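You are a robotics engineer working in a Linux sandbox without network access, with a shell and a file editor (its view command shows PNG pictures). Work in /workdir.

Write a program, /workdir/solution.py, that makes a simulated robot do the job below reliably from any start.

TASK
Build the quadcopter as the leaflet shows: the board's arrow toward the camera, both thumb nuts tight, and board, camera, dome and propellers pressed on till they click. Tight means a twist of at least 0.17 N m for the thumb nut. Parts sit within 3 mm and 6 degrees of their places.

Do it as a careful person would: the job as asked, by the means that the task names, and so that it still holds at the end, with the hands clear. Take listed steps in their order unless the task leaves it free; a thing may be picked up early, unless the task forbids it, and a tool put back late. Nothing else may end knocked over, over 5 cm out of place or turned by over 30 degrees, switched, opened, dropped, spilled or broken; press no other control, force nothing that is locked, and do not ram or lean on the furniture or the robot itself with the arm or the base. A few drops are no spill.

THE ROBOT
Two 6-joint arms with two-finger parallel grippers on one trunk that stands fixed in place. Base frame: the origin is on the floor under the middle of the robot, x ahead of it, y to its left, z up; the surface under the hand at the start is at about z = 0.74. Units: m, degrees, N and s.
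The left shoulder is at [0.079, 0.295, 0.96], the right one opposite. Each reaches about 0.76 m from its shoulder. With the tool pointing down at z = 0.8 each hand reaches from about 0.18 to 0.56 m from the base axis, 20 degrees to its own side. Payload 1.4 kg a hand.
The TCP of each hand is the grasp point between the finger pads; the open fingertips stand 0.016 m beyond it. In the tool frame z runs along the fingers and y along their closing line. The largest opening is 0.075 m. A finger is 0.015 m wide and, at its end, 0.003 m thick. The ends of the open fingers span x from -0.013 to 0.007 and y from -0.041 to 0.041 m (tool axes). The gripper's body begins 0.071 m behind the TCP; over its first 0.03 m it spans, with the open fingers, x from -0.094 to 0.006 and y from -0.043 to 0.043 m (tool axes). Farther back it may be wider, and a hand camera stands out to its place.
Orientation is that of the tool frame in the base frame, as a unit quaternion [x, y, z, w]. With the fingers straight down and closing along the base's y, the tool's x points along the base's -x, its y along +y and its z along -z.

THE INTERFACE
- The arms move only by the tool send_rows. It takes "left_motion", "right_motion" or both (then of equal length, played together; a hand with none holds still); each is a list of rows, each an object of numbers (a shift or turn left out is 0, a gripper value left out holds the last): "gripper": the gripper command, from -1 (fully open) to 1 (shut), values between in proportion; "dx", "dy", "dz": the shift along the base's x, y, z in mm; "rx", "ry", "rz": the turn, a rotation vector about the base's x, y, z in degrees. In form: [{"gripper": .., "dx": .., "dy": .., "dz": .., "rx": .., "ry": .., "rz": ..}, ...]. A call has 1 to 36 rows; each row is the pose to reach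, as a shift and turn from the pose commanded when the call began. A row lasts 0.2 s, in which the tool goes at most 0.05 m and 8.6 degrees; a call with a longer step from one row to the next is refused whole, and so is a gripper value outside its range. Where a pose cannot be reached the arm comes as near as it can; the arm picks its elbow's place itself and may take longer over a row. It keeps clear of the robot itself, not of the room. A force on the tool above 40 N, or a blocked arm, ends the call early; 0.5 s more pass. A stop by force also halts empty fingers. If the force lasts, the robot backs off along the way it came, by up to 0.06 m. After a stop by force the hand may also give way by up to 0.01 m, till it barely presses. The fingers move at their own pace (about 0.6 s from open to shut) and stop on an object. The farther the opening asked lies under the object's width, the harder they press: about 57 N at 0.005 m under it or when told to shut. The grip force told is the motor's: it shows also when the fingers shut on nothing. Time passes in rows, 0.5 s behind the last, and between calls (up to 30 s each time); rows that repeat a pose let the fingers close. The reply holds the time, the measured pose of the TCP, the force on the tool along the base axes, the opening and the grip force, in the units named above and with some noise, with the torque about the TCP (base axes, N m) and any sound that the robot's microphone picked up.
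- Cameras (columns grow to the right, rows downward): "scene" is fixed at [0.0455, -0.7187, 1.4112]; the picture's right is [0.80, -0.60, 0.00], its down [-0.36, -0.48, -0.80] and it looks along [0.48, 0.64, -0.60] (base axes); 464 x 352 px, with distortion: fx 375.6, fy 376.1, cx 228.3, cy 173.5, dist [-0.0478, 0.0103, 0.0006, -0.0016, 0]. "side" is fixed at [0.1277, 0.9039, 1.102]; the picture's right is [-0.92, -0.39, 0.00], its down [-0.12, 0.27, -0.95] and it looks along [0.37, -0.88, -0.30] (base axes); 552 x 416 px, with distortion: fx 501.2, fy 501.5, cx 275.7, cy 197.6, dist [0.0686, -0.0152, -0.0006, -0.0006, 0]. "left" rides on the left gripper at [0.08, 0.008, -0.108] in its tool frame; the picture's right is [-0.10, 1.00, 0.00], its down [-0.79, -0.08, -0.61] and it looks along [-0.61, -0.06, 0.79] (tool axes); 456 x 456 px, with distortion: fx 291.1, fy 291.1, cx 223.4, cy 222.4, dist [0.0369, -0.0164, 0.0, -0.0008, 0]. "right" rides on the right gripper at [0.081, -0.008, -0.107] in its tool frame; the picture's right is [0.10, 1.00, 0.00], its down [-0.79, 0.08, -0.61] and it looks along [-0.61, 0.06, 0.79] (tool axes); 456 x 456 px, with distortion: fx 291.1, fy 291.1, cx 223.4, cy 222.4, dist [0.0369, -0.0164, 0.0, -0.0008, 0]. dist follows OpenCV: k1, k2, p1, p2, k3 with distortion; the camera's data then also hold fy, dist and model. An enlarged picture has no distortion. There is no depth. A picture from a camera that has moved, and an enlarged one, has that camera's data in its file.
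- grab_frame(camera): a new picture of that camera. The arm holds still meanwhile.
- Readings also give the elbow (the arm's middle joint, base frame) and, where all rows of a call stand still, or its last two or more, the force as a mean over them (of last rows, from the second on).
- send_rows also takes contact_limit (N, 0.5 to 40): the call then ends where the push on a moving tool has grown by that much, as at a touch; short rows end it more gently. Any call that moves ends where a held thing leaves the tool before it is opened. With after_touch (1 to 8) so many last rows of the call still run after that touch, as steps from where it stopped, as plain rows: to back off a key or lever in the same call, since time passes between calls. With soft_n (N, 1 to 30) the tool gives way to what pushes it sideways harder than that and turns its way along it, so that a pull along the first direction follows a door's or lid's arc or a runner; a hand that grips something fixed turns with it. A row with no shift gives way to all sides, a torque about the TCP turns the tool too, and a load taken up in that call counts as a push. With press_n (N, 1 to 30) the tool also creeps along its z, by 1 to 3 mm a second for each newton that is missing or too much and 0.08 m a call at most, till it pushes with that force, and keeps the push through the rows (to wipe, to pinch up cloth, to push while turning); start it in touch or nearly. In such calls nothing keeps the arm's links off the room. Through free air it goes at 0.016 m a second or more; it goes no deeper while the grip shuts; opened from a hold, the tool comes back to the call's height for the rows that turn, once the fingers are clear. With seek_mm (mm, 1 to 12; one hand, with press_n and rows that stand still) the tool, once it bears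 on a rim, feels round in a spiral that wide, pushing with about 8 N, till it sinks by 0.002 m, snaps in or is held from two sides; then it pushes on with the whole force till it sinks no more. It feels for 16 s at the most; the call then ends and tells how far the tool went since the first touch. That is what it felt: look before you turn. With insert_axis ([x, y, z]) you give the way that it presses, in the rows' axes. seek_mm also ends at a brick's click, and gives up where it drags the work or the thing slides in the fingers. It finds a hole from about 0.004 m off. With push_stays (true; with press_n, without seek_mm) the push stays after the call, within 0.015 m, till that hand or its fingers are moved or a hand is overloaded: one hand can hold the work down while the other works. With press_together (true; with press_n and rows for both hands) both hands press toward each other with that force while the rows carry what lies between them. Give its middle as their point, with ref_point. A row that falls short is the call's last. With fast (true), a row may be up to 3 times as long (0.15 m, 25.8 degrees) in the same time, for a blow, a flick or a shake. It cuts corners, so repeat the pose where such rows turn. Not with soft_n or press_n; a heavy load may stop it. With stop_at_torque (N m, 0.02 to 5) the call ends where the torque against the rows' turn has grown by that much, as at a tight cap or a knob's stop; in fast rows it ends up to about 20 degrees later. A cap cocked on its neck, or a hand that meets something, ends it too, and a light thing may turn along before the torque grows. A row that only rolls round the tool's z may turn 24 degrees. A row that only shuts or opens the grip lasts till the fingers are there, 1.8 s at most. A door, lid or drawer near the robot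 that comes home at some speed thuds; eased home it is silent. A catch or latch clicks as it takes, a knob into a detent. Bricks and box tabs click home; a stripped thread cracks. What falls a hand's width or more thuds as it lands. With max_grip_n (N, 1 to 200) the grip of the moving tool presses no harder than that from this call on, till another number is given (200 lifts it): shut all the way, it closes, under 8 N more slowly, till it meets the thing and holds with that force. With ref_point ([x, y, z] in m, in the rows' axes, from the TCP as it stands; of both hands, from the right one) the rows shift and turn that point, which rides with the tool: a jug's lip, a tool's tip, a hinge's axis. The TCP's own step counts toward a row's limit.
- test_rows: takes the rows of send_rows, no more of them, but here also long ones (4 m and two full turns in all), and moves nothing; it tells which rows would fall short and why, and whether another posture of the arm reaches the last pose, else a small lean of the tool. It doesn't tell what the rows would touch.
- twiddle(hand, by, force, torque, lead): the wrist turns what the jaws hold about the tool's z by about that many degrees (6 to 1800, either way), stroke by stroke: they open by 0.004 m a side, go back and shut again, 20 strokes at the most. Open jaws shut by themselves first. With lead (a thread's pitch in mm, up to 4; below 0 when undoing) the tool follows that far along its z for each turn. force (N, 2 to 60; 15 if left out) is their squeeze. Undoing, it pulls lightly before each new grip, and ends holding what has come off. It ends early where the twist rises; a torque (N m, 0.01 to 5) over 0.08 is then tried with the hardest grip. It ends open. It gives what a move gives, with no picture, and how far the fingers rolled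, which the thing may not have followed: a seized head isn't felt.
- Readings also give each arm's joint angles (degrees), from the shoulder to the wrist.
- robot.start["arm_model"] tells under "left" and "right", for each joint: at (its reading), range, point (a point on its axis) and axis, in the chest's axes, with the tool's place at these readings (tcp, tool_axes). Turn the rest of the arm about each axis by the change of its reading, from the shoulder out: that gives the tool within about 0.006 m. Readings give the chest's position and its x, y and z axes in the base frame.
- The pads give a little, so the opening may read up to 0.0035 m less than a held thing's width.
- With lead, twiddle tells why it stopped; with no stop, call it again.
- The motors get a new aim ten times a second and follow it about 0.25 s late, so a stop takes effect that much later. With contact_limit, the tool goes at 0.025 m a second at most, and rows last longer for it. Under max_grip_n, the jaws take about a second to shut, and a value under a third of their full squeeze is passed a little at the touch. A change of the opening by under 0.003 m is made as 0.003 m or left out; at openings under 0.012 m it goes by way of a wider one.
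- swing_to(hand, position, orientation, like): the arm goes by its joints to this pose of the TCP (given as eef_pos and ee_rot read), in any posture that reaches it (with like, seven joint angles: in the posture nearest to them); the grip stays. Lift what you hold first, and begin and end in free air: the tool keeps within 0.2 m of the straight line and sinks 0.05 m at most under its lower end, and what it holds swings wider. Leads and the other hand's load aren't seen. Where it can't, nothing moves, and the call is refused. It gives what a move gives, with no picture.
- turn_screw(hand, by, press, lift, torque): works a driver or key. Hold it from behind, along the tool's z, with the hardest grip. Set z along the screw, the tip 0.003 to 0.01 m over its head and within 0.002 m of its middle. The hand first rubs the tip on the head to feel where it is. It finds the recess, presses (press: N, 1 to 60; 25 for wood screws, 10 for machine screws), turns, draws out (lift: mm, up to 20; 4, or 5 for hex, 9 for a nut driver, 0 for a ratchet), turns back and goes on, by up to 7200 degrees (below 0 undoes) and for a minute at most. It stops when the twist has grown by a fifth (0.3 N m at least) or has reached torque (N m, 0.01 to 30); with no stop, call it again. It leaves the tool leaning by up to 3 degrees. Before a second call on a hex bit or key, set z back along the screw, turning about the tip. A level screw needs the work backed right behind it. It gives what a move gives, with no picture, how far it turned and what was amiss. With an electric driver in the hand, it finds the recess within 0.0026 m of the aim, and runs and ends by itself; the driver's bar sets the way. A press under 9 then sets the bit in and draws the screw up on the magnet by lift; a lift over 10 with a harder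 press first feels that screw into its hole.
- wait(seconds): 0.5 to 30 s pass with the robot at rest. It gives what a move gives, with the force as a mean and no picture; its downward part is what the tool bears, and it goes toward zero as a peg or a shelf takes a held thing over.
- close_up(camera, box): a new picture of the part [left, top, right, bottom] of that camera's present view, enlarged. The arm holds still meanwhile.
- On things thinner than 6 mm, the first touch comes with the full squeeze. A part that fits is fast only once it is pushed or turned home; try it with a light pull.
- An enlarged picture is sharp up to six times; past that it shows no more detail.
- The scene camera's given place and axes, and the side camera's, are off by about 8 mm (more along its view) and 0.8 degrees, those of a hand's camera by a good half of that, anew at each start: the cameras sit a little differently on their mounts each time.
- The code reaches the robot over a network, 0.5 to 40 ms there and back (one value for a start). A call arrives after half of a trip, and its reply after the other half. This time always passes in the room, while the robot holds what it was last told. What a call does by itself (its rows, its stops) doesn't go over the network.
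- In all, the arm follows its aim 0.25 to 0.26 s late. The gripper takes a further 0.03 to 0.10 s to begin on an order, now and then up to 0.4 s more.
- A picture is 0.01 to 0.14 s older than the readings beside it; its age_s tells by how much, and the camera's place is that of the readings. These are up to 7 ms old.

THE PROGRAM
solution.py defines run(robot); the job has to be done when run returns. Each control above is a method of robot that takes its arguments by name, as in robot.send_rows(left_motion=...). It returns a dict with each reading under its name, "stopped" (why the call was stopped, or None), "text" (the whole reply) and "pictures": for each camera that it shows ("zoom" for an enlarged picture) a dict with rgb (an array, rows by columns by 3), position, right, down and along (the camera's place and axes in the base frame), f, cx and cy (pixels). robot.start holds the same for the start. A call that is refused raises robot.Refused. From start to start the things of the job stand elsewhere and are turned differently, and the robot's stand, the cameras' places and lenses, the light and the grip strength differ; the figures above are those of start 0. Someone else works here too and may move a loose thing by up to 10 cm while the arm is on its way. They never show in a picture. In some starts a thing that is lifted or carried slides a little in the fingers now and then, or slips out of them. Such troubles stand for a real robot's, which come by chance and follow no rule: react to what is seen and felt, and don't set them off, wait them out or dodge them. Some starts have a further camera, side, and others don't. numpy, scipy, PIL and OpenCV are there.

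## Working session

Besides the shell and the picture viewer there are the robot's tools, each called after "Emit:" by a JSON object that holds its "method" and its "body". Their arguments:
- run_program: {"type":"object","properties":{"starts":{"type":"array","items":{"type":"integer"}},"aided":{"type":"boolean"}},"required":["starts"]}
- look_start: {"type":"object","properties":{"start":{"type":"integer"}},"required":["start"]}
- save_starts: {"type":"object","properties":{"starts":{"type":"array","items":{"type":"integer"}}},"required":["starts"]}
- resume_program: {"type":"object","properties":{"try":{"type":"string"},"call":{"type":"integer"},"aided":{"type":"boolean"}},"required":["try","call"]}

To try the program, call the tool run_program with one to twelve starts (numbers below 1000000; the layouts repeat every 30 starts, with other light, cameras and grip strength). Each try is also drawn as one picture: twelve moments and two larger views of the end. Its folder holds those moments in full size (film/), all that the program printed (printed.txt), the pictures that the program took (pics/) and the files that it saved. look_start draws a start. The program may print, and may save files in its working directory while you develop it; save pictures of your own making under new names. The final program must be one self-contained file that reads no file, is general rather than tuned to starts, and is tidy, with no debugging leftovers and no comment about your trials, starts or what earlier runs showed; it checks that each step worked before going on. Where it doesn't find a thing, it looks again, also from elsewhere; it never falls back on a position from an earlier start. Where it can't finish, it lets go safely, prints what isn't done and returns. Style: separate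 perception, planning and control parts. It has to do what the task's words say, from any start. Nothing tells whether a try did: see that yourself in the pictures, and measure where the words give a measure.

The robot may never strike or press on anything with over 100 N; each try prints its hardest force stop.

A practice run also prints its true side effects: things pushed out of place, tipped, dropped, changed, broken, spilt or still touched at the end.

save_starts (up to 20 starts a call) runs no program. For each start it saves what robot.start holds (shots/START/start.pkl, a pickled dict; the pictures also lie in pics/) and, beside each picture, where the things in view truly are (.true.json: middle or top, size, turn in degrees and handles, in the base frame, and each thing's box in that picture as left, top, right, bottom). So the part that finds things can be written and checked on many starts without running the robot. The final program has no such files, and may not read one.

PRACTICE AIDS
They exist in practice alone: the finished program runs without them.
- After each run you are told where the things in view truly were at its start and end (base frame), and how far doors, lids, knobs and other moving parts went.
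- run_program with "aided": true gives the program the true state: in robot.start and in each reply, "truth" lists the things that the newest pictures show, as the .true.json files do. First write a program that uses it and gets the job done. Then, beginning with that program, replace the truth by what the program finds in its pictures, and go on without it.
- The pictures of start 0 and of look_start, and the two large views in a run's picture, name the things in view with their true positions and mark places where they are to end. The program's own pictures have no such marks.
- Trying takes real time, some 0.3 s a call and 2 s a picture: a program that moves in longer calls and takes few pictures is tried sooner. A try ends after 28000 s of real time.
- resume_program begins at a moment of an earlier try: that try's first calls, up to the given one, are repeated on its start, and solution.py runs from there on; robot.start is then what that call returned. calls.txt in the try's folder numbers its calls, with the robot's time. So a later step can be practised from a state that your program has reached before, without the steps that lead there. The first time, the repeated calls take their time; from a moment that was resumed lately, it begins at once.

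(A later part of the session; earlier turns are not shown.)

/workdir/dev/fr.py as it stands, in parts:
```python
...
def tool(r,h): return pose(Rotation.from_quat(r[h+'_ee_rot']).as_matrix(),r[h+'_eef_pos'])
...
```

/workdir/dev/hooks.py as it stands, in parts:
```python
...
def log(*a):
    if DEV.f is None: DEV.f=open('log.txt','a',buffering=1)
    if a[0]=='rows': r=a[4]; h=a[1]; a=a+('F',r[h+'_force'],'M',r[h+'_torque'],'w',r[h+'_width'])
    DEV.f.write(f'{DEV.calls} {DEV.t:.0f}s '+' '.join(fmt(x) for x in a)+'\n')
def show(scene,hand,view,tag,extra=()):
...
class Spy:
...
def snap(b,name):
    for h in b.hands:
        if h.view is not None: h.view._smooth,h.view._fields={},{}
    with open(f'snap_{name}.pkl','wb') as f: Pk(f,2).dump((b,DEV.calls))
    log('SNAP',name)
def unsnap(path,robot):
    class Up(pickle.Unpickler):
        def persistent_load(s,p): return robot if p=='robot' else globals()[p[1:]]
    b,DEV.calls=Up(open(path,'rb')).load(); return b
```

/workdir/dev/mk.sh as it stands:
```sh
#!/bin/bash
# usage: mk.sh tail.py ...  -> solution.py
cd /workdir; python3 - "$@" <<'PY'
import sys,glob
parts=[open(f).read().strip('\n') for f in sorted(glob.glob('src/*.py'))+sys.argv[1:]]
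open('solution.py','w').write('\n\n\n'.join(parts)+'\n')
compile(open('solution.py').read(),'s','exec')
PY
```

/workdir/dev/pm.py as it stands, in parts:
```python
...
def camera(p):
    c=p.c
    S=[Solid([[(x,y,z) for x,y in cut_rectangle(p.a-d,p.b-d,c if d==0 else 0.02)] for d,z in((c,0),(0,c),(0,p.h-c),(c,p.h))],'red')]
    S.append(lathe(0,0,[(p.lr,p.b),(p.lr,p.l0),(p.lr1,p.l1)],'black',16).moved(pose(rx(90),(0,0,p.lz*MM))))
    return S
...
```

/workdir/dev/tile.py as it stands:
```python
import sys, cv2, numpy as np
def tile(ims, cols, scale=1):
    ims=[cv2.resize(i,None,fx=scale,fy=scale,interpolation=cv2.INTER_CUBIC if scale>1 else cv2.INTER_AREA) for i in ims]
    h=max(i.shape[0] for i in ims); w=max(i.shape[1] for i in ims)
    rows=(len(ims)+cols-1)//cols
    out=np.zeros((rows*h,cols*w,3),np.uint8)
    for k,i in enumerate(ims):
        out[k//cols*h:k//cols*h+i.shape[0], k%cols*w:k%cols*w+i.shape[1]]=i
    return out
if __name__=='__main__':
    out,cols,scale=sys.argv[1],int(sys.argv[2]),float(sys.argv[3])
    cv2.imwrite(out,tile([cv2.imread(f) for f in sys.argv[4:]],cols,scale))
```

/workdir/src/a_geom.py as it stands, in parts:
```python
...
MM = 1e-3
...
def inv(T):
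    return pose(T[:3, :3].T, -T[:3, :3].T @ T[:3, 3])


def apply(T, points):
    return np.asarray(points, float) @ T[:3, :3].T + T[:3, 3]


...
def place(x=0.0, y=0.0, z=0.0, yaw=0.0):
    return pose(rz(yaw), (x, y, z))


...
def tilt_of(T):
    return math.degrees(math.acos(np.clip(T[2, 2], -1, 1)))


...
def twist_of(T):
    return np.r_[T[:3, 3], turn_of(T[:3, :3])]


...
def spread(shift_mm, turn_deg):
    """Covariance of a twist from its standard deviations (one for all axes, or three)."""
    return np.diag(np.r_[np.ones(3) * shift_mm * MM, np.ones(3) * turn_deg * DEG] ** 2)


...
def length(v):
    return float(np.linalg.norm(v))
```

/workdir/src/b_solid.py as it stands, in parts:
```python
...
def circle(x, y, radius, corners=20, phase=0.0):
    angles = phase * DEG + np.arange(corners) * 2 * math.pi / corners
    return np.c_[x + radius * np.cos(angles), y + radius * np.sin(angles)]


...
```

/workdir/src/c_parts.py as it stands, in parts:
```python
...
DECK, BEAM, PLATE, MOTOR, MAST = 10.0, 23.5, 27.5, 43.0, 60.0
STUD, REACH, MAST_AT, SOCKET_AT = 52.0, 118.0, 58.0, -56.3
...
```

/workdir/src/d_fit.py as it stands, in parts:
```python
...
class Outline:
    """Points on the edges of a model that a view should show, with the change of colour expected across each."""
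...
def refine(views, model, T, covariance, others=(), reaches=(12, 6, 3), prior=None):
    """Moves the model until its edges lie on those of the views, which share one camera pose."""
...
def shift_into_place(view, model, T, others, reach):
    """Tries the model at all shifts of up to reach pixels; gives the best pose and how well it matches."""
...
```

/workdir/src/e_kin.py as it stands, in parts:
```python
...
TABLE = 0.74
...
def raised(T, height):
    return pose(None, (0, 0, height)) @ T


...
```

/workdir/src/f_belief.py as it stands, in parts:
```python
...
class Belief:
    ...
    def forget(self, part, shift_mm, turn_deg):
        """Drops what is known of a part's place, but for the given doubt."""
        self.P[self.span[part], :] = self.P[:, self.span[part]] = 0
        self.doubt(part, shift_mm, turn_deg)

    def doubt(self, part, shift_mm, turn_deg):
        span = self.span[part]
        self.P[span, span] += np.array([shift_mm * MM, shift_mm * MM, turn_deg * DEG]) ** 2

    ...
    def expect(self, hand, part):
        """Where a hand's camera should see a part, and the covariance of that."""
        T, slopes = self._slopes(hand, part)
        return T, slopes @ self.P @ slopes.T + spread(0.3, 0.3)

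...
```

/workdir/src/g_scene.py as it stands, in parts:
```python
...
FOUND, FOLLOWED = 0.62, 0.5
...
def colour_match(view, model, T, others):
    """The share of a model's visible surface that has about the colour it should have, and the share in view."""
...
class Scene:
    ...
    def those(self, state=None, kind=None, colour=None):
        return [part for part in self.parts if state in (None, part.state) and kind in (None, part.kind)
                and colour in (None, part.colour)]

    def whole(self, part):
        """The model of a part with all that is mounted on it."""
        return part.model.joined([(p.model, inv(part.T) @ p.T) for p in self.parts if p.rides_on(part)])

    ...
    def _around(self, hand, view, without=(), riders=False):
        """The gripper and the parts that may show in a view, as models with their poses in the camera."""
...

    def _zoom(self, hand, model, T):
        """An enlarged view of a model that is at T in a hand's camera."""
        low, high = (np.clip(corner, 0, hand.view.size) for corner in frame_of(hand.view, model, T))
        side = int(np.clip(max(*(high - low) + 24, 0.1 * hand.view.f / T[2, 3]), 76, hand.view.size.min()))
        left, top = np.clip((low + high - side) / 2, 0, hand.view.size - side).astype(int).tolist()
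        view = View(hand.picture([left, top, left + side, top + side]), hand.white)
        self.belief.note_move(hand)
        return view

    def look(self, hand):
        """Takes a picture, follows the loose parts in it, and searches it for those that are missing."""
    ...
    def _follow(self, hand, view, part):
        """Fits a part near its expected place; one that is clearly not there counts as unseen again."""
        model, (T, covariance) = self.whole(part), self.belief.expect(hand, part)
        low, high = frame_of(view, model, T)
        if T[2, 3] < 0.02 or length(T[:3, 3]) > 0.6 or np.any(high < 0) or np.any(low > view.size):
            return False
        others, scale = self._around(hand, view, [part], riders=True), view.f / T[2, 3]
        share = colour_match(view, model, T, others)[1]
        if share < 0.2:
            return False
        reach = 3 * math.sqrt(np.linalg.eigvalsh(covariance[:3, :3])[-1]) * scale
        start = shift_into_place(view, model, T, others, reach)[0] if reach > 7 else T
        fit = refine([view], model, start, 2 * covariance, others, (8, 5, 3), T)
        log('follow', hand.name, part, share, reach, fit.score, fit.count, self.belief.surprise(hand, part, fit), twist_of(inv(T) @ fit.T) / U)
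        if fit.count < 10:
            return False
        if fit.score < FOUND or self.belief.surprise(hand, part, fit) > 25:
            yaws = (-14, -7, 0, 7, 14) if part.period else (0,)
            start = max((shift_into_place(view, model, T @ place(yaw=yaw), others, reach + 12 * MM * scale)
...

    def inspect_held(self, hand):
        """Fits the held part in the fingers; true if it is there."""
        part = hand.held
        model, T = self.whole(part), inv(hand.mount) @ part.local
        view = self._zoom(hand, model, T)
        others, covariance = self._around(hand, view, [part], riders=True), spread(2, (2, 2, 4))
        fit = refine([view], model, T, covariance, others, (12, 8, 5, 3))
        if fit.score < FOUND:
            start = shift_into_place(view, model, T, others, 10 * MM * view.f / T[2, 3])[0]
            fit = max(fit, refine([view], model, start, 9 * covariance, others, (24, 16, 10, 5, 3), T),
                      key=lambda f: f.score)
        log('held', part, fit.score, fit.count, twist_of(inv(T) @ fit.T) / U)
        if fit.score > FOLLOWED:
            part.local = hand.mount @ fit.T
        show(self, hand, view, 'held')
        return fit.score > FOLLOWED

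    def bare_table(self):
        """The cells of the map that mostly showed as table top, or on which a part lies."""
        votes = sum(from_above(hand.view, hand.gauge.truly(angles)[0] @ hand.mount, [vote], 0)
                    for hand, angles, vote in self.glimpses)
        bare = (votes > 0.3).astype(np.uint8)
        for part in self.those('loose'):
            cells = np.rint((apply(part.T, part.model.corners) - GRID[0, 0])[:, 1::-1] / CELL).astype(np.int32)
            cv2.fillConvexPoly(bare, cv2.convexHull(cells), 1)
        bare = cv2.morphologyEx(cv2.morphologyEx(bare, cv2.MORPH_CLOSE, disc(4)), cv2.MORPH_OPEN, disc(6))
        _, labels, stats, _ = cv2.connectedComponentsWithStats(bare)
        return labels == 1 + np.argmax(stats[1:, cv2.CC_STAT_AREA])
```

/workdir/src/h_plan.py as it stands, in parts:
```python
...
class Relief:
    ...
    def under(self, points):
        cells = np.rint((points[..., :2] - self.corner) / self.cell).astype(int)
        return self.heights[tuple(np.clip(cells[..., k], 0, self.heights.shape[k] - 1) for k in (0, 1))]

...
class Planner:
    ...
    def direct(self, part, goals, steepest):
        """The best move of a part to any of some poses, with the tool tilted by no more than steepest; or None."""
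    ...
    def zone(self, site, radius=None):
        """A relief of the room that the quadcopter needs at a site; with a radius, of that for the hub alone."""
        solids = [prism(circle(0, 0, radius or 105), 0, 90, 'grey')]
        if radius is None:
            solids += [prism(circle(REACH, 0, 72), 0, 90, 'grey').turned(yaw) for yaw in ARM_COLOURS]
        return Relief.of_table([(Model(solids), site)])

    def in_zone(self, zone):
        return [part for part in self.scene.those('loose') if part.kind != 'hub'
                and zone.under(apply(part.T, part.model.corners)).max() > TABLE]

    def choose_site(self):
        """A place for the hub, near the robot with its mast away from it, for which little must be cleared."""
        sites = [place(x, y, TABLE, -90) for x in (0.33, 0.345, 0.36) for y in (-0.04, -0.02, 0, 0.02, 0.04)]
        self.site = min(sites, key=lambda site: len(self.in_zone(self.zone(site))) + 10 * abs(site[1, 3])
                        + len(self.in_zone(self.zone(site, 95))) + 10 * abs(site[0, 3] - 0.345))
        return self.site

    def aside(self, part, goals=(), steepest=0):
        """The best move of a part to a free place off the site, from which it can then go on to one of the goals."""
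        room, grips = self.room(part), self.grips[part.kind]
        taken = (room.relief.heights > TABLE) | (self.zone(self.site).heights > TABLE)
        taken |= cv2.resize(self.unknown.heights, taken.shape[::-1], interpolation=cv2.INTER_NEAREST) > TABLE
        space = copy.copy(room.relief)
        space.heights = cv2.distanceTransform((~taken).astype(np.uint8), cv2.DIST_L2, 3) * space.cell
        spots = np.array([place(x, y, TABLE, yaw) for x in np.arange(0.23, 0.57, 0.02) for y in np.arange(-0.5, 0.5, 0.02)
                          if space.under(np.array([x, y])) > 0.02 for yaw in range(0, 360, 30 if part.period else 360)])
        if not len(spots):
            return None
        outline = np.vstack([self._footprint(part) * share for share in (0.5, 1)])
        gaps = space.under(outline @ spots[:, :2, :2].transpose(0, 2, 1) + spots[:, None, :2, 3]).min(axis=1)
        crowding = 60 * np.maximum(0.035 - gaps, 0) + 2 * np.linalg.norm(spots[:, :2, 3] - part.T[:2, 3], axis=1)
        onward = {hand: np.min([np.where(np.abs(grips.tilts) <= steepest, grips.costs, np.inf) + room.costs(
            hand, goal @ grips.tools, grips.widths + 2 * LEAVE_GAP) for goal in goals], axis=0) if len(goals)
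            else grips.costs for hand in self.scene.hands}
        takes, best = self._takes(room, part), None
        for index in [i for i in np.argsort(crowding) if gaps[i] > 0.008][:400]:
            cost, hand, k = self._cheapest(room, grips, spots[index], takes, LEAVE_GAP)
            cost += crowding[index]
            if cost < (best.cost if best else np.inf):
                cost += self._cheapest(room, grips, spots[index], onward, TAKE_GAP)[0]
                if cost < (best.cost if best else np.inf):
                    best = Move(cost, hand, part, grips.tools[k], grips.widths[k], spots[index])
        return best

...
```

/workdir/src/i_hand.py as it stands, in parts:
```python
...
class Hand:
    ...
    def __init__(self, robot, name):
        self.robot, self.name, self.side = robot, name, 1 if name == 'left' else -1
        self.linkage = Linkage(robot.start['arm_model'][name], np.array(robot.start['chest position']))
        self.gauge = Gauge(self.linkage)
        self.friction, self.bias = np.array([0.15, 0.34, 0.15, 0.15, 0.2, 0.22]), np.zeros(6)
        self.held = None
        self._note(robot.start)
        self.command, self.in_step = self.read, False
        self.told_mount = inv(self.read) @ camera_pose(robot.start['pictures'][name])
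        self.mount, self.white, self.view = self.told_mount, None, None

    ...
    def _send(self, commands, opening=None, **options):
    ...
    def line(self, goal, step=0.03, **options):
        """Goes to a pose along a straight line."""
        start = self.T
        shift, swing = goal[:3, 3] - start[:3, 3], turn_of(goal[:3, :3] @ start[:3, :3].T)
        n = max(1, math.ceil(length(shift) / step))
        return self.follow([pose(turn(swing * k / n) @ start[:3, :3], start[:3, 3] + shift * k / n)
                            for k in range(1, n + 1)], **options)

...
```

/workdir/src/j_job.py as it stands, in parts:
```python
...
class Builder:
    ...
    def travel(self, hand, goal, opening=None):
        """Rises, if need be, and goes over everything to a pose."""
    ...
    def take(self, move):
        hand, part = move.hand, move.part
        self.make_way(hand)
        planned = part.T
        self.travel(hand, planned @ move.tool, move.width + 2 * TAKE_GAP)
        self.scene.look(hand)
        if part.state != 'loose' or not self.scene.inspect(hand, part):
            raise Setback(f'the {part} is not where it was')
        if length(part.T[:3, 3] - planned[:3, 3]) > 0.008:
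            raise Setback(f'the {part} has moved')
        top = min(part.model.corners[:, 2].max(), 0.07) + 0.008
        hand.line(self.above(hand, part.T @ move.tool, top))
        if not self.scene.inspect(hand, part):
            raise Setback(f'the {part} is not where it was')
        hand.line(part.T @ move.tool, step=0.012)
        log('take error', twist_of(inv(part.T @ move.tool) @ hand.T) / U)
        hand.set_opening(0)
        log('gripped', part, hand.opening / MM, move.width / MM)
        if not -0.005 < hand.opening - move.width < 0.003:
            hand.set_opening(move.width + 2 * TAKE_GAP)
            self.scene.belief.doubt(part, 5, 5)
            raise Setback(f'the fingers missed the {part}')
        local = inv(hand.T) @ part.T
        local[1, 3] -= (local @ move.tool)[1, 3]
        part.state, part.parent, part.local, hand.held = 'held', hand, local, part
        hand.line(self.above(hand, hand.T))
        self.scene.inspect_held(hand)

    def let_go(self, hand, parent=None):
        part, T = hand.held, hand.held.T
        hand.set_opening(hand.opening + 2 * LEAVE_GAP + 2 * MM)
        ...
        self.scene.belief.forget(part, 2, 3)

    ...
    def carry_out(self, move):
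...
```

View /workdir/v/a.png

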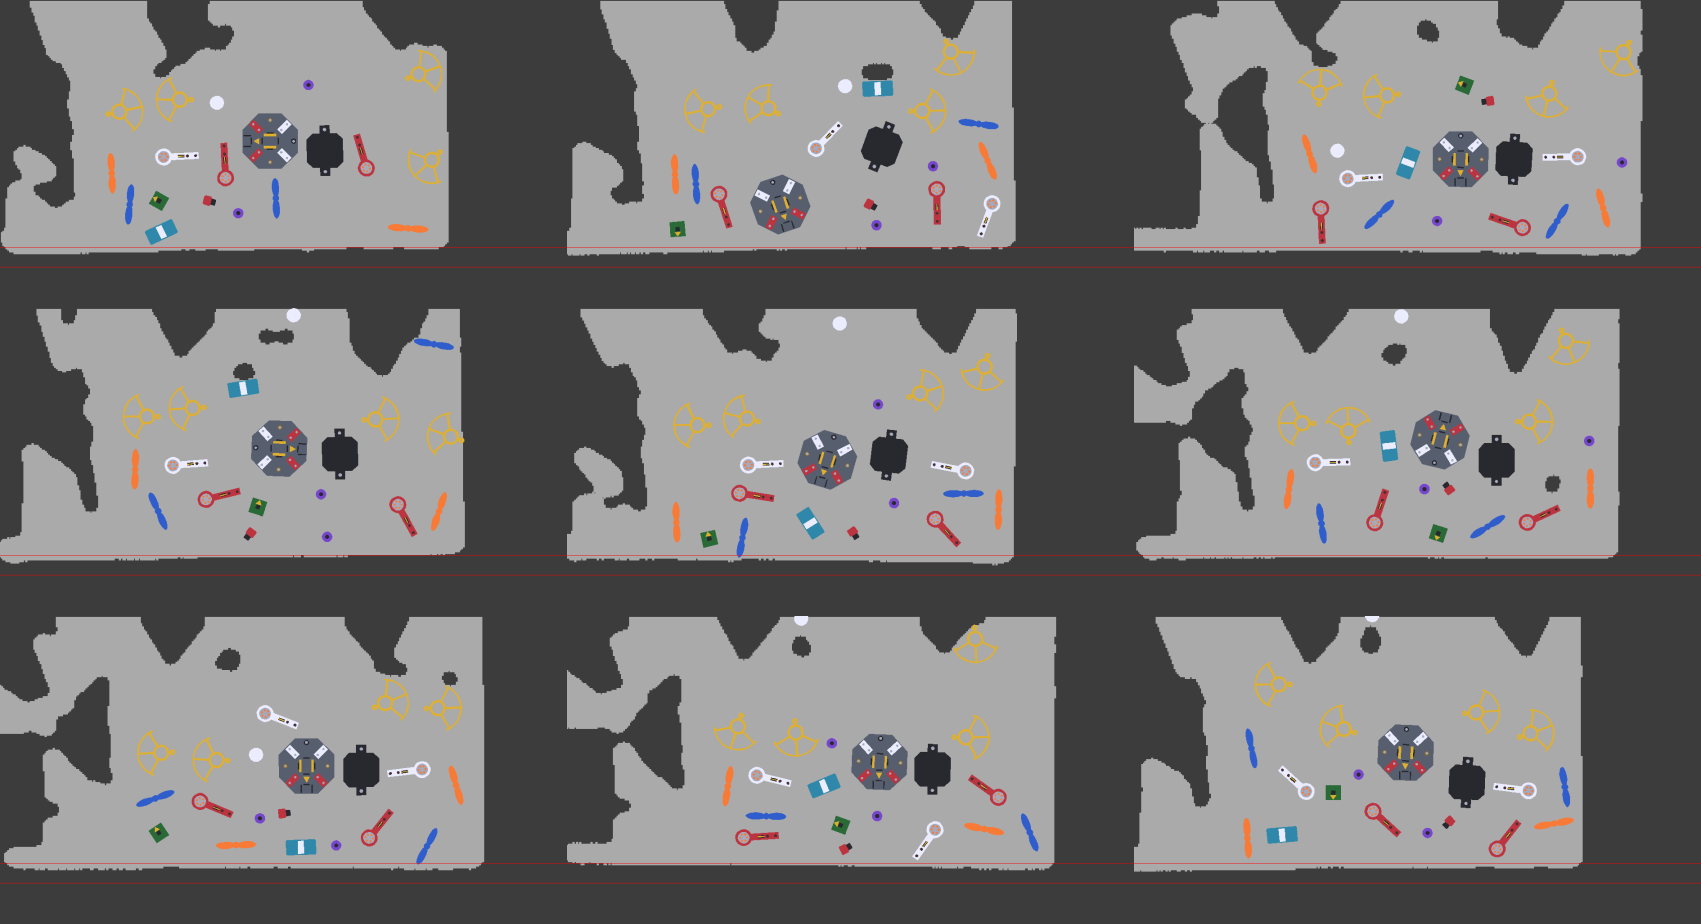

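```bash
cd /workdir && python3 - <<'E'
s=open('src/h_plan.py').read()
a=s.index("        sites = [place(x, y, TABLE, -90)"); b=s.index("    def aside(")
s=s[:a]+'''        def cost(site):
            pods = apply(site, [(x * MM, y * MM, 0) for x, y in circle(0, 0, REACH + 30, 4, 45)])
            return (len(self.in_zone(self.zone(site))) + len(self.in_zone(self.zone(site, 95))) + 20 * abs(site[1, 3])
                    + 20 * site[0, 3] + 5 * np.sum(self.unknown.under(pods) > TABLE))

        self.site = min((place(x, y, TABLE, -90) for x in (0.355, 0.365, 0.375, 0.385, 0.4)
                         for y in (-0.04, -0.02, 0, 0.02, 0.04)), key=cost)
        return self.site

'''+s[b:]
open('src/h_plan.py','w').write(s)

s=open('src/g_scene.py').read()
s=s.replace('''    def _zoom(self, hand, model, T):
        """An enlarged view of a model that is at T in a hand's camera."""''','''    def _zoom(self, hand, model, T, least=0.1):
        """An enlarged view, at least that many metres wide, of a model that is at T in a hand's camera."""''').replace("0.1 * hand.view.f / T[2, 3]","least * hand.view.f / T[2, 3]")
s=s.replace('''        share = colour_match(view, model, T, others)[1]
        if share < 0.2:
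            return False
''','''        share = colour_match(view, model, T, others)[1]
        if share < 0.2 and len(Outline(view, model, T, others)) < 100:
            return False
''')
a=s.index("    def inspect_held"); b=s.index("    def bare_table")
s=s[:a]+'''    def inspect_held(self, hand, target=None):
        """Fits the held part in the fingers, and what it is to go on in the same picture; true if they are there."""
        part = hand.held
        model, T, taken = self.whole(part), inv(hand.mount) @ part.local, inv(hand.mount) @ hand.taken
        view = self._zoom(hand, model, T, 0.1 if target is None else 0.12)
        others = self._around(hand, view, [part], riders=True)
        fit = refine([view], model, T, spread((1, 1, 0.3), (1, 1, 3)), others, (12, 8, 5, 3), taken)
        free = refine([view], model, fit.T, spread(4, 6), others, (12, 8, 5, 3))
        if free.score < FOUND:
            start = shift_into_place(view, model, T, others, 10 * MM * view.f / T[2, 3])[0]
            free = max(free, refine([view], model, start, spread(6, 10), others, (24, 16, 10, 5, 3), T),
                       key=lambda f: f.score)
        log('held', part, fit.score, fit.count, twist_of(inv(taken) @ fit.T) / U, 'free', free.score, twist_of(inv(taken) @ free.T) / U)
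        if free.score > max(FOLLOWED, fit.score + 0.06):
            fit, hand.taken = free, hand.mount @ free.T
        if fit.score > FOLLOWED:
            part.local = hand.mount @ fit.T
        found = fit.score > FOLLOWED and (target is None or self._follow(hand, view, target))
        show(self, hand, view, 'held')
        return found

    def misfit(self, hand, part, seat):
        """How a mounted part lies off its seat, as a twist; None if it can't be made out."""
        T = self.belief.expect(hand, part)[0]
        view = self._zoom(hand, part.model, T, 0.12)
        self._follow(hand, view, self.hub)
        T = self.belief.expect(hand, part)[0]
        fit = refine([view], part.model, T, spread((0.7, 0.7, 3), (3, 3, 5)), self._around(hand, view, [part]), (16, 10, 5, 3))
        off = twist_of(inv(self.belief.expect(hand, part.parent)[0] @ seat) @ fit.T)
        log('misfit', part, fit.score, fit.count, off / U)
        show(self, hand, view, 'seat')
        return off if fit.score > FOLLOWED else None

'''+s[b:]
open('src/g_scene.py','w').write(s)
s=open('src/i_hand.py').read()
s=s.replace("        self.held = None\n","        self.held, self.taken = None, None\n")
open('src/i_hand.py','w').write(s)
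s=open('src/j_job.py').read()
s=s.replace("        part.state, part.parent, part.local, hand.held = 'held', hand, local, part\n","        part.state, part.parent, part.local, hand.held, hand.taken = 'held', hand, local, part, local\n")
s+='''
    def align(self, hand, parent, seat, height):
        """Brings the held part over its seat, to the given height above it."""
        part = hand.held
        self.travel(hand, parent.T @ seat @ inv(part.local))
        self.scene.look(hand)
        self.scene.inspect_held(hand, parent)
        hand.line(raised(parent.T @ seat, height + 0.015) @ inv(part.local))
        self.scene.look(hand)
        self.scene.inspect_held(hand, parent)
        for attempt in range(4):
            hand.line(raised(parent.T @ seat, height) @ inv(part.local), step=0.01)
            self.scene.inspect_held(hand, parent)
            off = twist_of(inv(raised(parent.T @ seat, height)) @ part.T)
            log('ALIGN', part, off / U)
            if length(off[:2]) < 0.8 * MM:
                break
'''
open('src/j_job.py','w').write(s)
E
cat > dev/x2.py <<'E'
def press(b,hand,parent,seat,**kw):
    part=hand.held
    r=hand._send([hand.command]*kw.pop('n',5),insert_axis=[0,0,-1],**kw)
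    log('TEXT',r['text'][-700:].replace('\n',' | '))
    log('AFTER PRESS',twist_of(inv(parent.T@seat)@part.T)/U)
    b.scene.belief.doubt(b.scene.hub,2,2)
    b.scene.inspect_held(hand,parent); log('SEEN',twist_of(inv(parent.T@seat)@part.T)/U)
def leave(b,hand,parent,seat):
    part=hand.held
    b.let_go(hand,parent); part.local=seat.copy(); b.scene.belief.forget(part,.7,1.5); b.scene.belief.doubt(b.scene.hub,2,2)
    hand.line(raised(hand.T,.035),free=False); b.scene.look(hand); b.scene.misfit(hand,part,seat)
def run(robot):
    robot=Spy(robot); b=unsnap('/workdir/runs/013_start0/snap_survey.pkl',robot); sc=b.scene
    sc.glimpses=[(h,a,np.where(m,1,0).astype(np.int8)) for h,a,m in sc.glimpses]
    P=b.planner=Planner(sc); P.unknown.heights[:36]=TABLE+.13; site=P.choose_site(); log('SITE',site[:2,3])
    for p in P.in_zone(P.zone(site,95)): b.carry_out(P.aside(p))
    b.carry_out(P.direct(sc.hub,[site],25)); snap(b,'hub')
    for kind,seat in (('camera',place(0,SOCKET_AT*MM,DECK*MM)),('board',place(0,0,DECK*MM))):
        part=sc.those(kind=kind)[0]; m=P.direct(part,[sc.hub.T@seat],16); log('MOVE',part,m.hand.name,m.cost,180-tilt_of(m.tool))
        b.take(m); b.align(m.hand,sc.hub,seat,.007); snap(b,kind+'_over')
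        press(b,m.hand,sc.hub,seat,press_n=25,seek_mm=3); leave(b,m.hand,sc.hub,seat); snap(b,kind)
E
dev/mk.sh dev/hooks.py dev/x2.py
```

```text
(no output)
```

Emit:
{"method": "resume_program", "body": {"try": "013_start0", "call": 51}}

```text
start 0: the program crashed; ended at 121 s after 58 calls; force stops 0; side effects: none; picture: runs/014_start0/film.png
truly, at the start (base frame, m): quadcopter hub middle [0.515, 0.034, 0.773], turned 179.0 degrees; motor arm middle [0.477, -0.193, 0.765], turned -165.0 degrees; rotor guard middle [0.454, -0.354, 0.754], turned 132.0 degrees; motor arm middle [0.459, 0.146, 0.765], turned -178.0 degrees; rotor guard middle [0.621, 0.267, 0.754], turned 89.0 degrees; motor arm middle [0.481, 0.264, 0.765], turned 92.0 degrees; rotor guard middle [0.596, 0.393, 0.754], turned -78.0 degrees; motor arm middle [0.634, -0.167, 0.765], turned -113.0 degrees; rotor guard middle [0.678, -0.345, 0.754], turned -71.0 degrees; top plate middle [0.49, -0.1, 0.748], turned 0.0 degrees; flight battery middle [0.295, 0.305, 0.755], turned 24.0 degrees; kit propeller middle [0.295, -0.302, 0.748], turned -96.0 degrees; kit propeller middle [0.364, 0.382, 0.748], turned 175.0 degrees; kit propeller middle [0.442, 0.426, 0.748], turned 1.0 degrees; kit propeller middle [0.374, 0.022, 0.748], turned 3.0 degrees; control board middle [0.372, 0.31, 0.745], turned 150.0 degrees
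truly, at the end (base frame, m): quadcopter hub middle [0.357, 0.002, 0.773], turned -91.0 degrees; motor arm middle [0.477, -0.193, 0.765], turned -165.0 degrees; rotor guard middle [0.454, -0.354, 0.754], turned 132.0 degrees; motor arm middle [0.459, 0.146, 0.765], turned -178.0 degrees; rotor guard middle [0.621, 0.267, 0.754], turned 89.0 degrees; motor arm middle [0.481, 0.264, 0.765], turned 92.0 degrees; rotor guard middle [0.596, 0.393, 0.754], turned -78.0 degrees; motor arm middle [0.634, -0.167, 0.765], turned -113.0 degrees; rotor guard middle [0.678, -0.345, 0.754], turned -71.0 degrees; top plate middle [0.49, -0.1, 0.748], turned 0.0 degrees; flight battery middle [0.295, 0.305, 0.755], turned 24.0 degrees; kit propeller middle [0.295, -0.302, 0.748], turned -96.0 degrees; kit propeller middle [0.364, 0.382, 0.748], turned 175.0 degrees; kit propeller middle [0.442, 0.426, 0.748], turned 1.0 degrees; kit propeller middle [0.367, -0.237, 0.748], turned -30.0 degrees; control board middle [0.372, 0.31, 0.745], turned 150.0 degrees
Traceback (most recent call last):
  File "solution.py", line 1638, in run
    part=sc.those(kind=kind)[0]; m=P.direct(part,[sc.hub.T@seat],16); log('MOVE',part,m.hand.name,m.cost,180-tilt_of(m.tool))
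                                                                                      ^^^^^^
AttributeError: 'NoneType' object has no attribute 'hand'
```

```bash
cd /workdir/runs/014_start0 && grep -vE " follow .* \[" log.txt | sed -E 's/(left|right) joints allow[^]]*\]//; s/stopped=None//' | cut -c1-200; grep follow log.txt | grep -E "hub|blue" | cut -c1-150; python3 ../../dev/tile.py ../../v/a.png 5 0.75 o*.jpg
```

```text
51 0s SITE [0.35 0.  ]
51 0s MOVE blue prop right 0.86 tilt 0.00 [37.05  1.93] [ 37. -24.] -30.00
52 55s rows right 12 {}    F [-9.0, -7.7, -1.0] M [0.02, -0.02, 0.1] w 0.03
55 57s rows right 3 {}    F [-6.4, -5.8, 0.5] M [0.04, -0.01, 0.0] w 0.03
57 58s rows right 2 {}    F [-8.0, -4.9, 1.6] M [0.04, -0.02, 0.0] w 0.03
57 58s take error [ 0.87 -0.88 -0.11  0.15  0.29  0.13]
58 59s rows right 1 {}    F [1.3, 0.8, 1.4] M [-0.06, -0.02, -0.02] w 0.01
58 59s gripped blue prop 13.90 15.00
59 60s rows right 3 {}    F [-7.6, -5.8, -0.6] M [0.0, -0.05, -0.01] w 0.01
60 60s held blue prop 0.69 187.60 [ 1.02  0.1   0.06  0.23 -0.04 -0.2 ] free 0.70 [ 0.99  0.09  0.11  0.21 -0.1  -0.2 ]
61 62s rows right 8 {}    F [5.0, 1.6, 0.3] M [-0.06, 0.02, 0.01] w 0.01
63 62s held blue prop 0.70 191.60 [ 1.1   0.06 -0.04 -0.29 -0.12 -0.19] free 0.69 [ 1.07  0.05  0.06 -0.36 -0.34 -0.16]
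64 64s rows right 3 {}    F [-0.1, -0.5, 1.7] M [-0.02, 0.07, 0.04] w 0.01
65 65s rows right 3 {}    F [-1.5, -0.5, 1.2] M [0.01, 0.02, 0.01] w 0.01
66 66s rows right 1 {}    F [1.1, 0.9, 0.1] M [-0.02, 0.03, -0.01] w 0.02
67 67s rows right 3 {}    F [-1.0, -0.6, -2.6] M [0.01, -0.06, 0.0] w 0.02
68 67s MOVE grey hub right 1.70 tilt 16.00 [51.17  3.45] [35.5  0. ] -90.00
69 70s rows right 8 {}    F [12.2, 7.0, -0.3] M [0.03, 0.13, -0.03] w 0.02
72 71s rows right 1 {}    F [12.1, 8.3, -0.1] M [-0.06, 0.04, 0.02] w 0.02
74 73s rows right 4 {}    F [2.6, 2.6, 1.6] M [-0.01, 0.06, 0.0] w 0.02
74 73s take error [-0.67  0.06 -0.69 -0.07 -0.09  0.04]
75 74s rows right 1 {}    F [1.0, -0.4, 0.8] M [-0.02, 0.07, -0.02] w 0.01
75 74s gripped grey hub 11.00 11.80
76 75s rows right 3 {}    F [-8.2, -5.2, -3.9] M [-0.01, -0.01, -0.05] w 0.01
77 75s held grey hub 0.83 807.80 [-0.04  0.02  0.3  -0.04 -0.13 -0.23] free 0.83 [ 0.01  0.09  0.4  -0.   -0.14 -0.24]
78 78s rows right 13 {}    F [-4.6, -3.2, -2.7] M [-0.05, -0.13, -0.06] w 0.01
80 78s held grey hub 0.77 804.40 [-0.05  0.04  0.26 -0.03 -0.11 -0.22] free 0.77 [ 0.    0.11  0.35 -0.01 -0.14 -0.23]
81 80s rows right 3 {}    F [0.9, 0.0, -1.3] M [-0.09, -0.06, 0.0] w 0.01
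82 81s rows right 2 {}    F [-0.6, -0.9, 1.2] M [0.0, 0.09, 0.04] w 0.01
83 82s rows right 1 {}    F [-2.1, -1.1, -0.1] M [-0.05, -0.03, 0.04] w 0.02
84 83s rows right 2 {}    F [-7.3, -6.1, -1.3] M [0.04, -0.06, 0.04] w 0.02
85 83s SNAP hub
85 83s MOVE red camera left 0.83 0.00
86 88s rows right 17 {}    F [5.2, -2.2, 2.9] M [0.06, 0.01, 0.04] w 0.08
87 90s rows left 10 {}    F [4.6, 0.1, -0.7] M [0.03, 0.06, -0.05] w 0.03
90 92s rows left 2 {}    F [-0.3, 0.4, 2.2] M [0.0, 0.08, 0.0] w 0.03
92 93s rows left 3 {}    F [-0.6, -0.2, 1.7] M [-0.04, 0.06, 0.05] w 0.03
92 93s take error [ 0.34  0.3   0.49 -0.2   0.14 -0.02]
93 94s rows left 1 {}    F [-1.0, 0.1, 0.5] M [-0.02, -0.02, 0.01] w 0.02
93 94s gripped red camera 20.90 22.00
94 95s rows left 3 {}    F [0.9, -0.3, -2.5] M [-0.02, -0.07, 0.0] w 0.02
95 95s held red camera 0.80 166.60 [ 0.   -0.77  0.14  0.17  0.1   0.02] free 0.81 [-0.01 -0.83  0.29  0.24  0.11  0.06]
96 98s rows left 11 {}    F [-3.8, 3.9, -0.4] M [-0.02, -0.07, -0.01] w 0.02
98 98s held red camera 0.78 128.60 [-0.08 -0.68 -0.08  0.28  0.31  0.23] free 0.78 [-0.09 -0.67 -0.13  0.24  0.33  0.21]
99 100s rows left 2 {}    F [1.2, 0.1, 0.8] M [0.06, 0.06, 0.02] w 0.02
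101 100s held red camera 0.78 127.20 [-0.01 -0.85 -0.01 -0.07  0.15  0.  ] free 0.78 [-0.04 -0.87 -0.02 -0.1   0.23  0.08]
102 101s rows left 2 {}    F [-0.2, -0.6, 1.3] M [0.02, 0.03, -0.03] w 0.02
103 101s held red camera 0.77 127.60 [-0.02 -0.88  0.01 -0.1   0.18  0.04] free 0.77 [-0.03 -0.9  -0.01 -0.15  0.2  -0.01]
103 101s ALIGN red camera [ 0.35  0.25  1.6  -0.05  0.16  0.19]
103 101s SNAP camera_over
104 119s rows left 5 {'insert_axis': [0, 0, -1], 'press_n': 25, 'seek_mm': 3}    the left tool went since the first touch=[-0.0002, 0.0, 0.0001] F [-2.3, 2.2, 9.5] M [0.16, -0.09, 0.03] w 0.02
104 119s TEXT _width: 0.0209 | left_grasp_force: 57.4 | left_joint angles: [45.2, 41.4, 0.0, 96.0, 40.9, 85.7, 48.9] | left_elbow: [0.1972, 0.1618, 1.1578] | right_eef_pos: [0.2627, -0.4141, 0.969] | 
104 119s AFTER PRESS [ 0.34  0.17  3.66 -0.16 -0.51 -0.14]
105 119s held red camera 0.78 134.20 [-0.01 -0.86 -0.   -0.09  0.14 -0.12] free 0.77 [-0.03 -0.89  0.07 -0.09  0.21  0.  ]
105 119s SEEN [ 0.74 -0.02  4.71 -0.18 -0.62 -0.38]
106 120s rows left 1 {}    F [-3.5, 1.8, 4.7] M [0.13, -0.04, 0.03] w 0.03
107 121s rows left 2 {}    F [4.9, -3.4, -2.3] M [-0.05, 0.07, 0.0] w 0.03
109 121s misfit red camera 0.75 168.60 [-0.4  -0.66  1.41 -0.25  0.01 -0.02]
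109 121s SNAP camera
53 55s follow right blue prop 1.00 5.58 0.88 75.00 2.69 [ 1.22 -1.29 -1.06 -0.07  0.1  -0.24]
53 55s follow right grey hub 0.36 2.19 0.77 99.80 1.45 [ 0.45  0.33  0.61 -0.14  0.36  0.08]
54 55s follow right blue prop 1.00 7.56 0.76 219.60 3.25 [ 0.62  0.64 -0.26  0.14  0.1  -0.05]
56 57s follow right blue prop 1.00 11.40 0.74 228.20 0.82 [ 0.36  0.15 -0.42  0.14  0.27 -0.  ]
68 67s follow right blue prop 1.00 16.78 0.87 79.80 0.06 [-0.48 -0.17 -0.15  0.01  0.04  0.21]
70 70s follow right grey hub 1.00 3.00 0.77 474.20 3.32 [ 1.05  0.04  1.14  0.02 -0.06  0.11]
71 70s follow right grey hub 1.00 4.42 0.81 903.60 2.27 [-0.29 -0.08  0.64  0.04 -0.02 -0.08]
73 71s follow right grey hub 1.00 4.37 0.81 903.60 9.04 [-0.54  1.35 -0.21  0.01 -0.06 -0.22]
85 83s follow right grey hub 1.00 11.51 0.69 476.20 0.84 [-0.03 -0.58  0.73 -0.12 -0.09  0.19]
97 98s follow left grey hub 0.69 4.23 0.83 273.00 0.94 [-0.68 -0.54  0.65 -0.03 -0.06 -0.07]
98 98s follow left grey hub 0.69 3.99 0.87 462.60 1.02 [-0.09  0.21  0.46  0.02 -0.07  0.04]
100 100s follow left grey hub 0.55 2.92 0.84 219.60 5.16 [-0.76  1.26  0.25  0.05 -0.16  0.11]
101 100s follow left grey hub 0.53 3.69 0.82 400.40 1.94 [-0.32  0.41  0.08  0.12 -0.06  0.1 ]
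103 101s follow left grey hub 0.49 4.54 0.79 370.00 2.10 [-0.48  0.51 -0.17  0.07  0.01  0.17]
105 119s follow left grey hub 0.44 18.18 0.75 350.00 4.69 [-0.46  0.63 -1.09  0.2   0.14  0.09]
108 121s follow left grey hub 0.58 9.20 0.84 288.80 5.90 [ 0.83 -0.01  1.45 -0.03 -0.29 -0.29]
109 121s follow left grey hub 0.54 5.16 0.75 588.00 1.93 [-0.64  0.16 -0.01 -0.09 -0.19  0.07]
```

View /workdir/v/a.png

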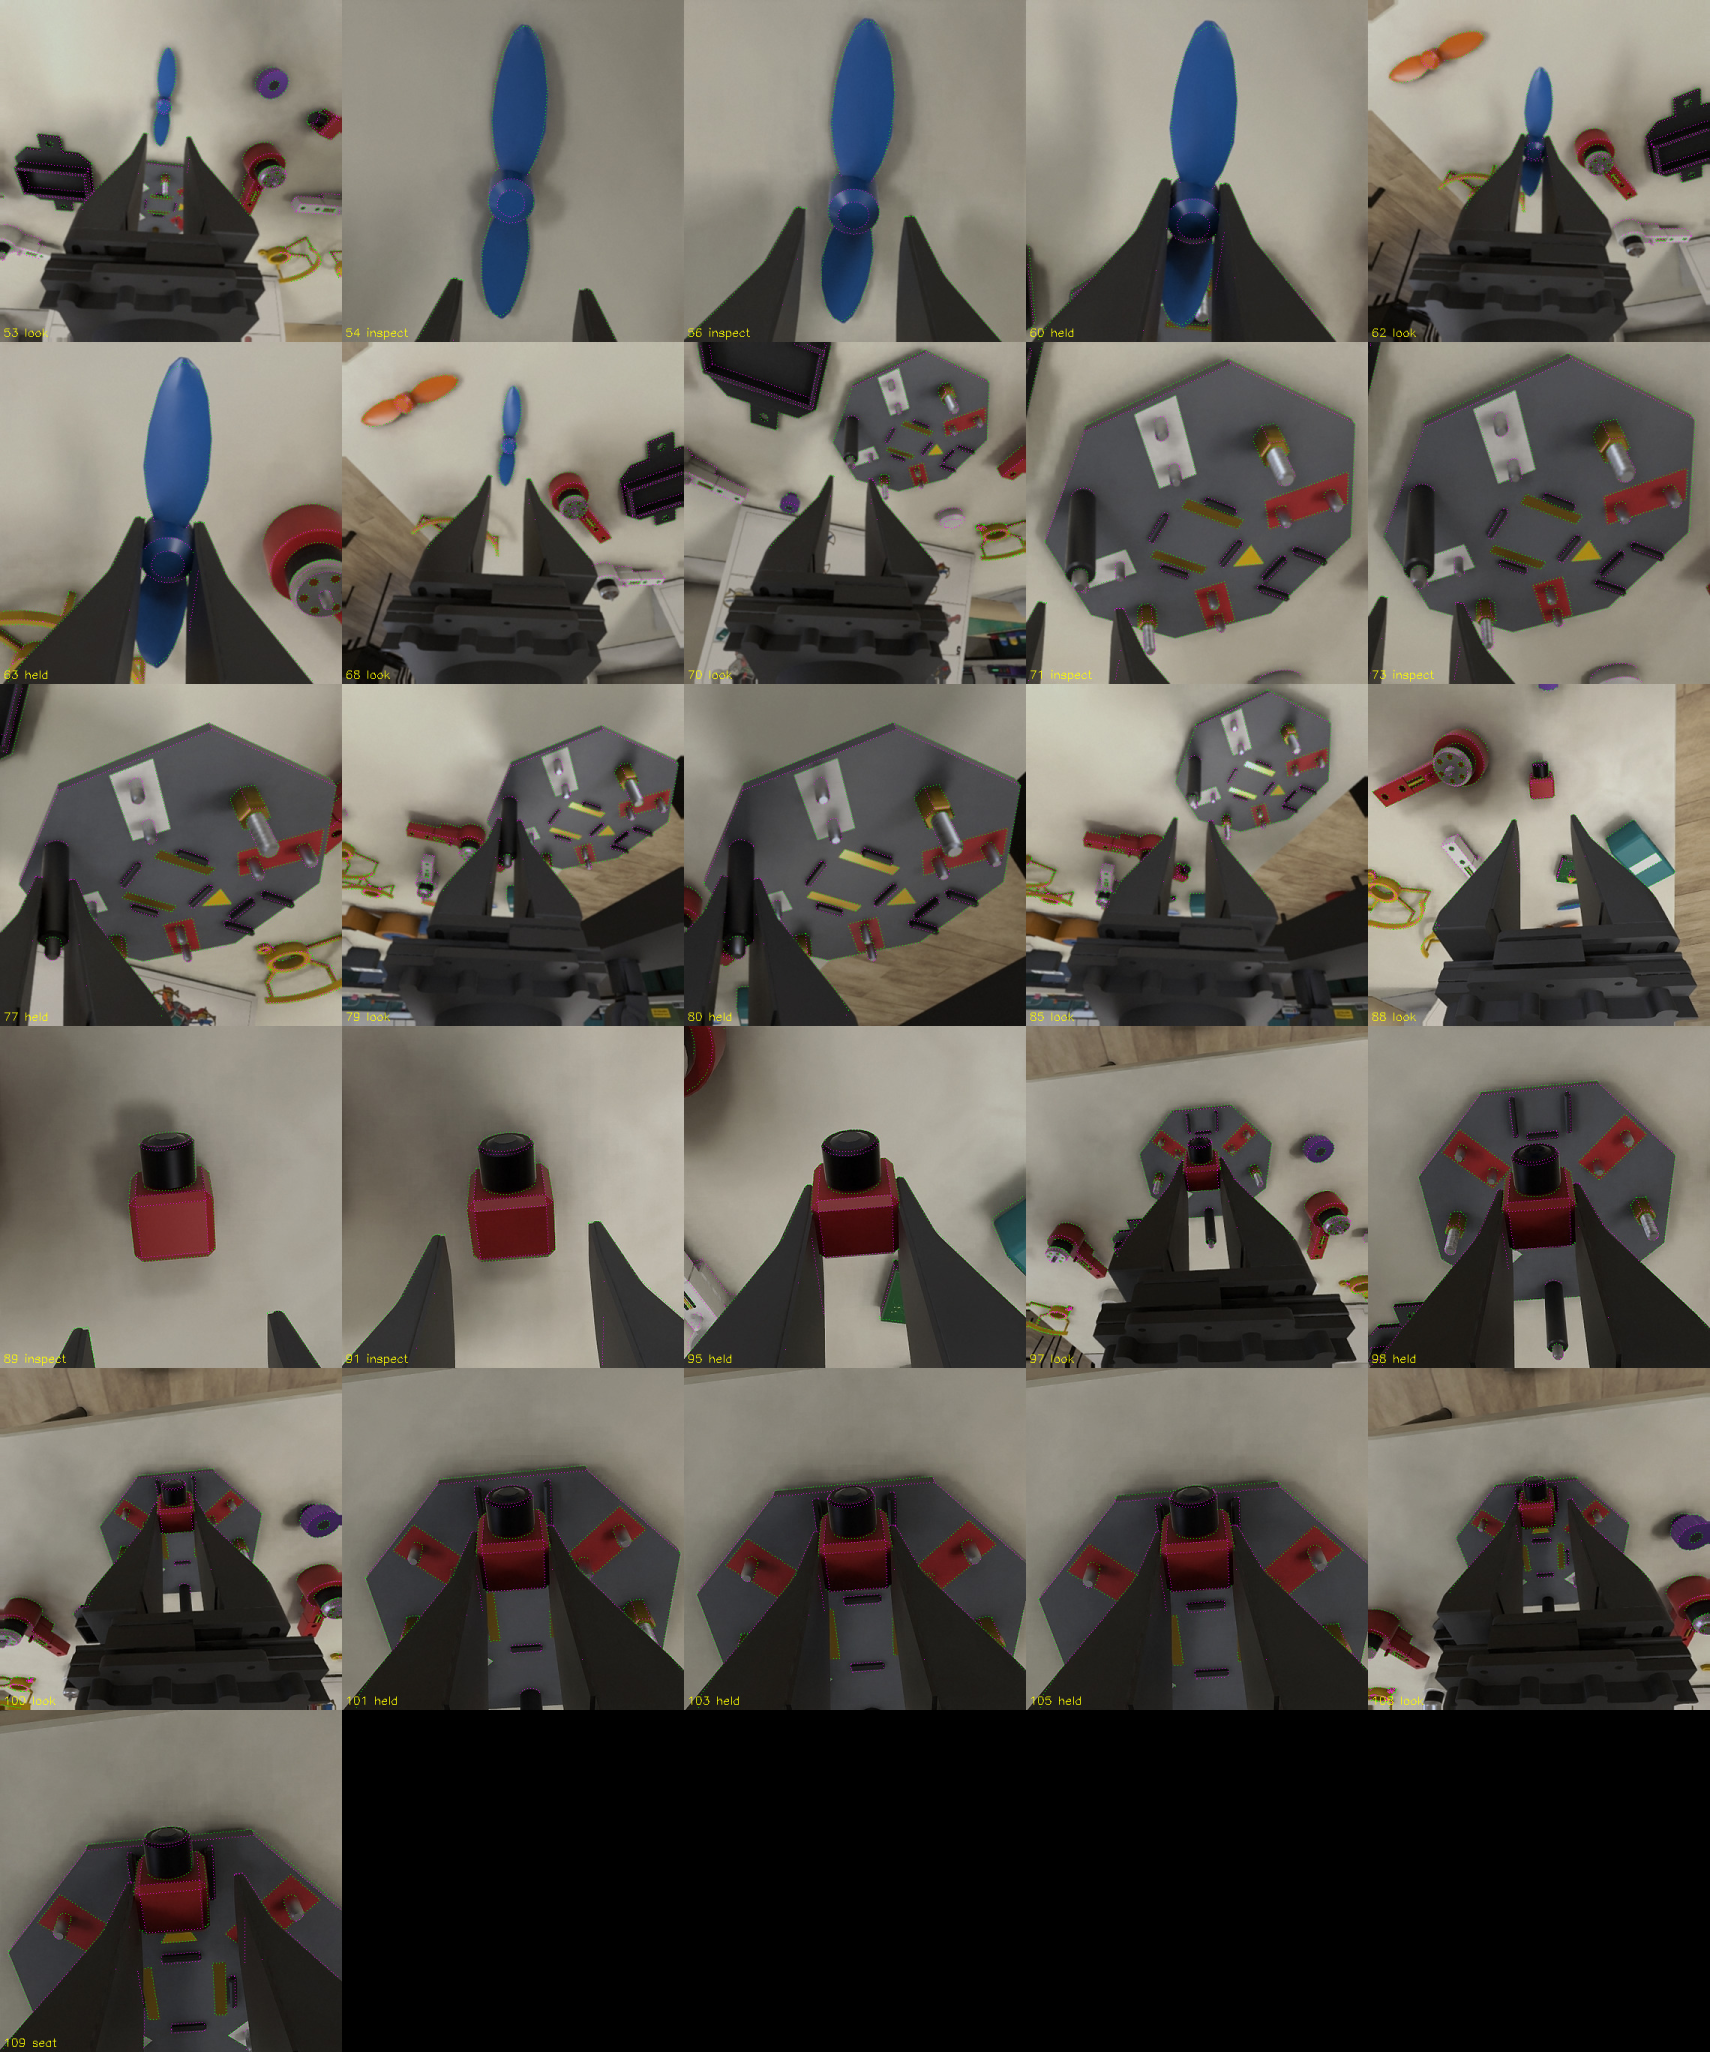

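```bash
cd /workdir && cat > dev/xl.py <<'E'
def leave(b,hand,parent,seat):
    part=hand.held
    b.let_go(hand,parent); part.local=seat.copy(); b.scene.belief.forget(part,.7,1.5); b.scene.belief.doubt(b.scene.hub,2,2)
    hand.line(raised(hand.T,.035),free=False); b.scene.look(hand); b.scene.misfit(hand,part,seat)
def probe(b,hand,parent,seat,step=1.5,n=14,stop=32):
    part=hand.held
    for i in range(n):
        c=raised(hand.command,-step*MM); r=hand._send([c,c,c])
        f=r.get(hand.name+'_mean force',r[hand.name+'_force'])
        log('PROBE',twist_of(inv(parent.T@seat)@part.T)/U,f)
        if r['stopped'] or f[2]>stop or 'click' in r['text']: log('TEXT',r['text'][-200:]); break
    b.scene.belief.doubt(b.scene.hub,2,2)
    b.scene.inspect_held(hand,parent); log('SEEN',twist_of(inv(parent.T@seat)@part.T)/U)
def get(b,part,goals,steep=16):
    P=b.planner; m=P.direct(part,goals,steep)
    if m is None: b.carry_out(P.aside(part,goals,steep)); m=P.direct(part,goals,steep)
    log('MOVE',part,m.hand.name,m.cost,180-tilt_of(m.tool),m.tool[:3,3]/MM); b.take(m); return m
E
cat > dev/x2.py <<'E'
def run(robot):
    robot=Spy(robot); b=unsnap('/workdir/runs/014_start0/snap_camera_over.pkl',robot); sc=b.scene; P=b.planner
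    seat=place(0,SOCKET_AT*MM,DECK*MM); h=b.hands[0]
    probe(b,h,sc.hub,seat); leave(b,h,sc.hub,seat); snap(b,'camera')
    seat=place(0,0,DECK*MM); part=sc.those(kind='board')[0]; m=get(b,part,[sc.hub.T@seat])
    b.align(m.hand,sc.hub,seat,.007); snap(b,'board_over')
    probe(b,m.hand,sc.hub,seat); leave(b,m.hand,sc.hub,seat); snap(b,'board')
E
dev/mk.sh dev/hooks.py dev/xl.py dev/x2.py; cat > dev/lg.sh <<'E'
#!/bin/bash
# lg.sh RUN [extra egrep -v pattern]
grep -vE " follow | try |${2:-zzzz}" /workdir/runs/$1*/log.txt | sed -E 's/(left|right) joints allow[^]]*\]//; s/stopped=None//; s/  +/ /g' | cut -c1-${W:-190}
E
chmod +x dev/lg.sh
```

```text
(no output)
```

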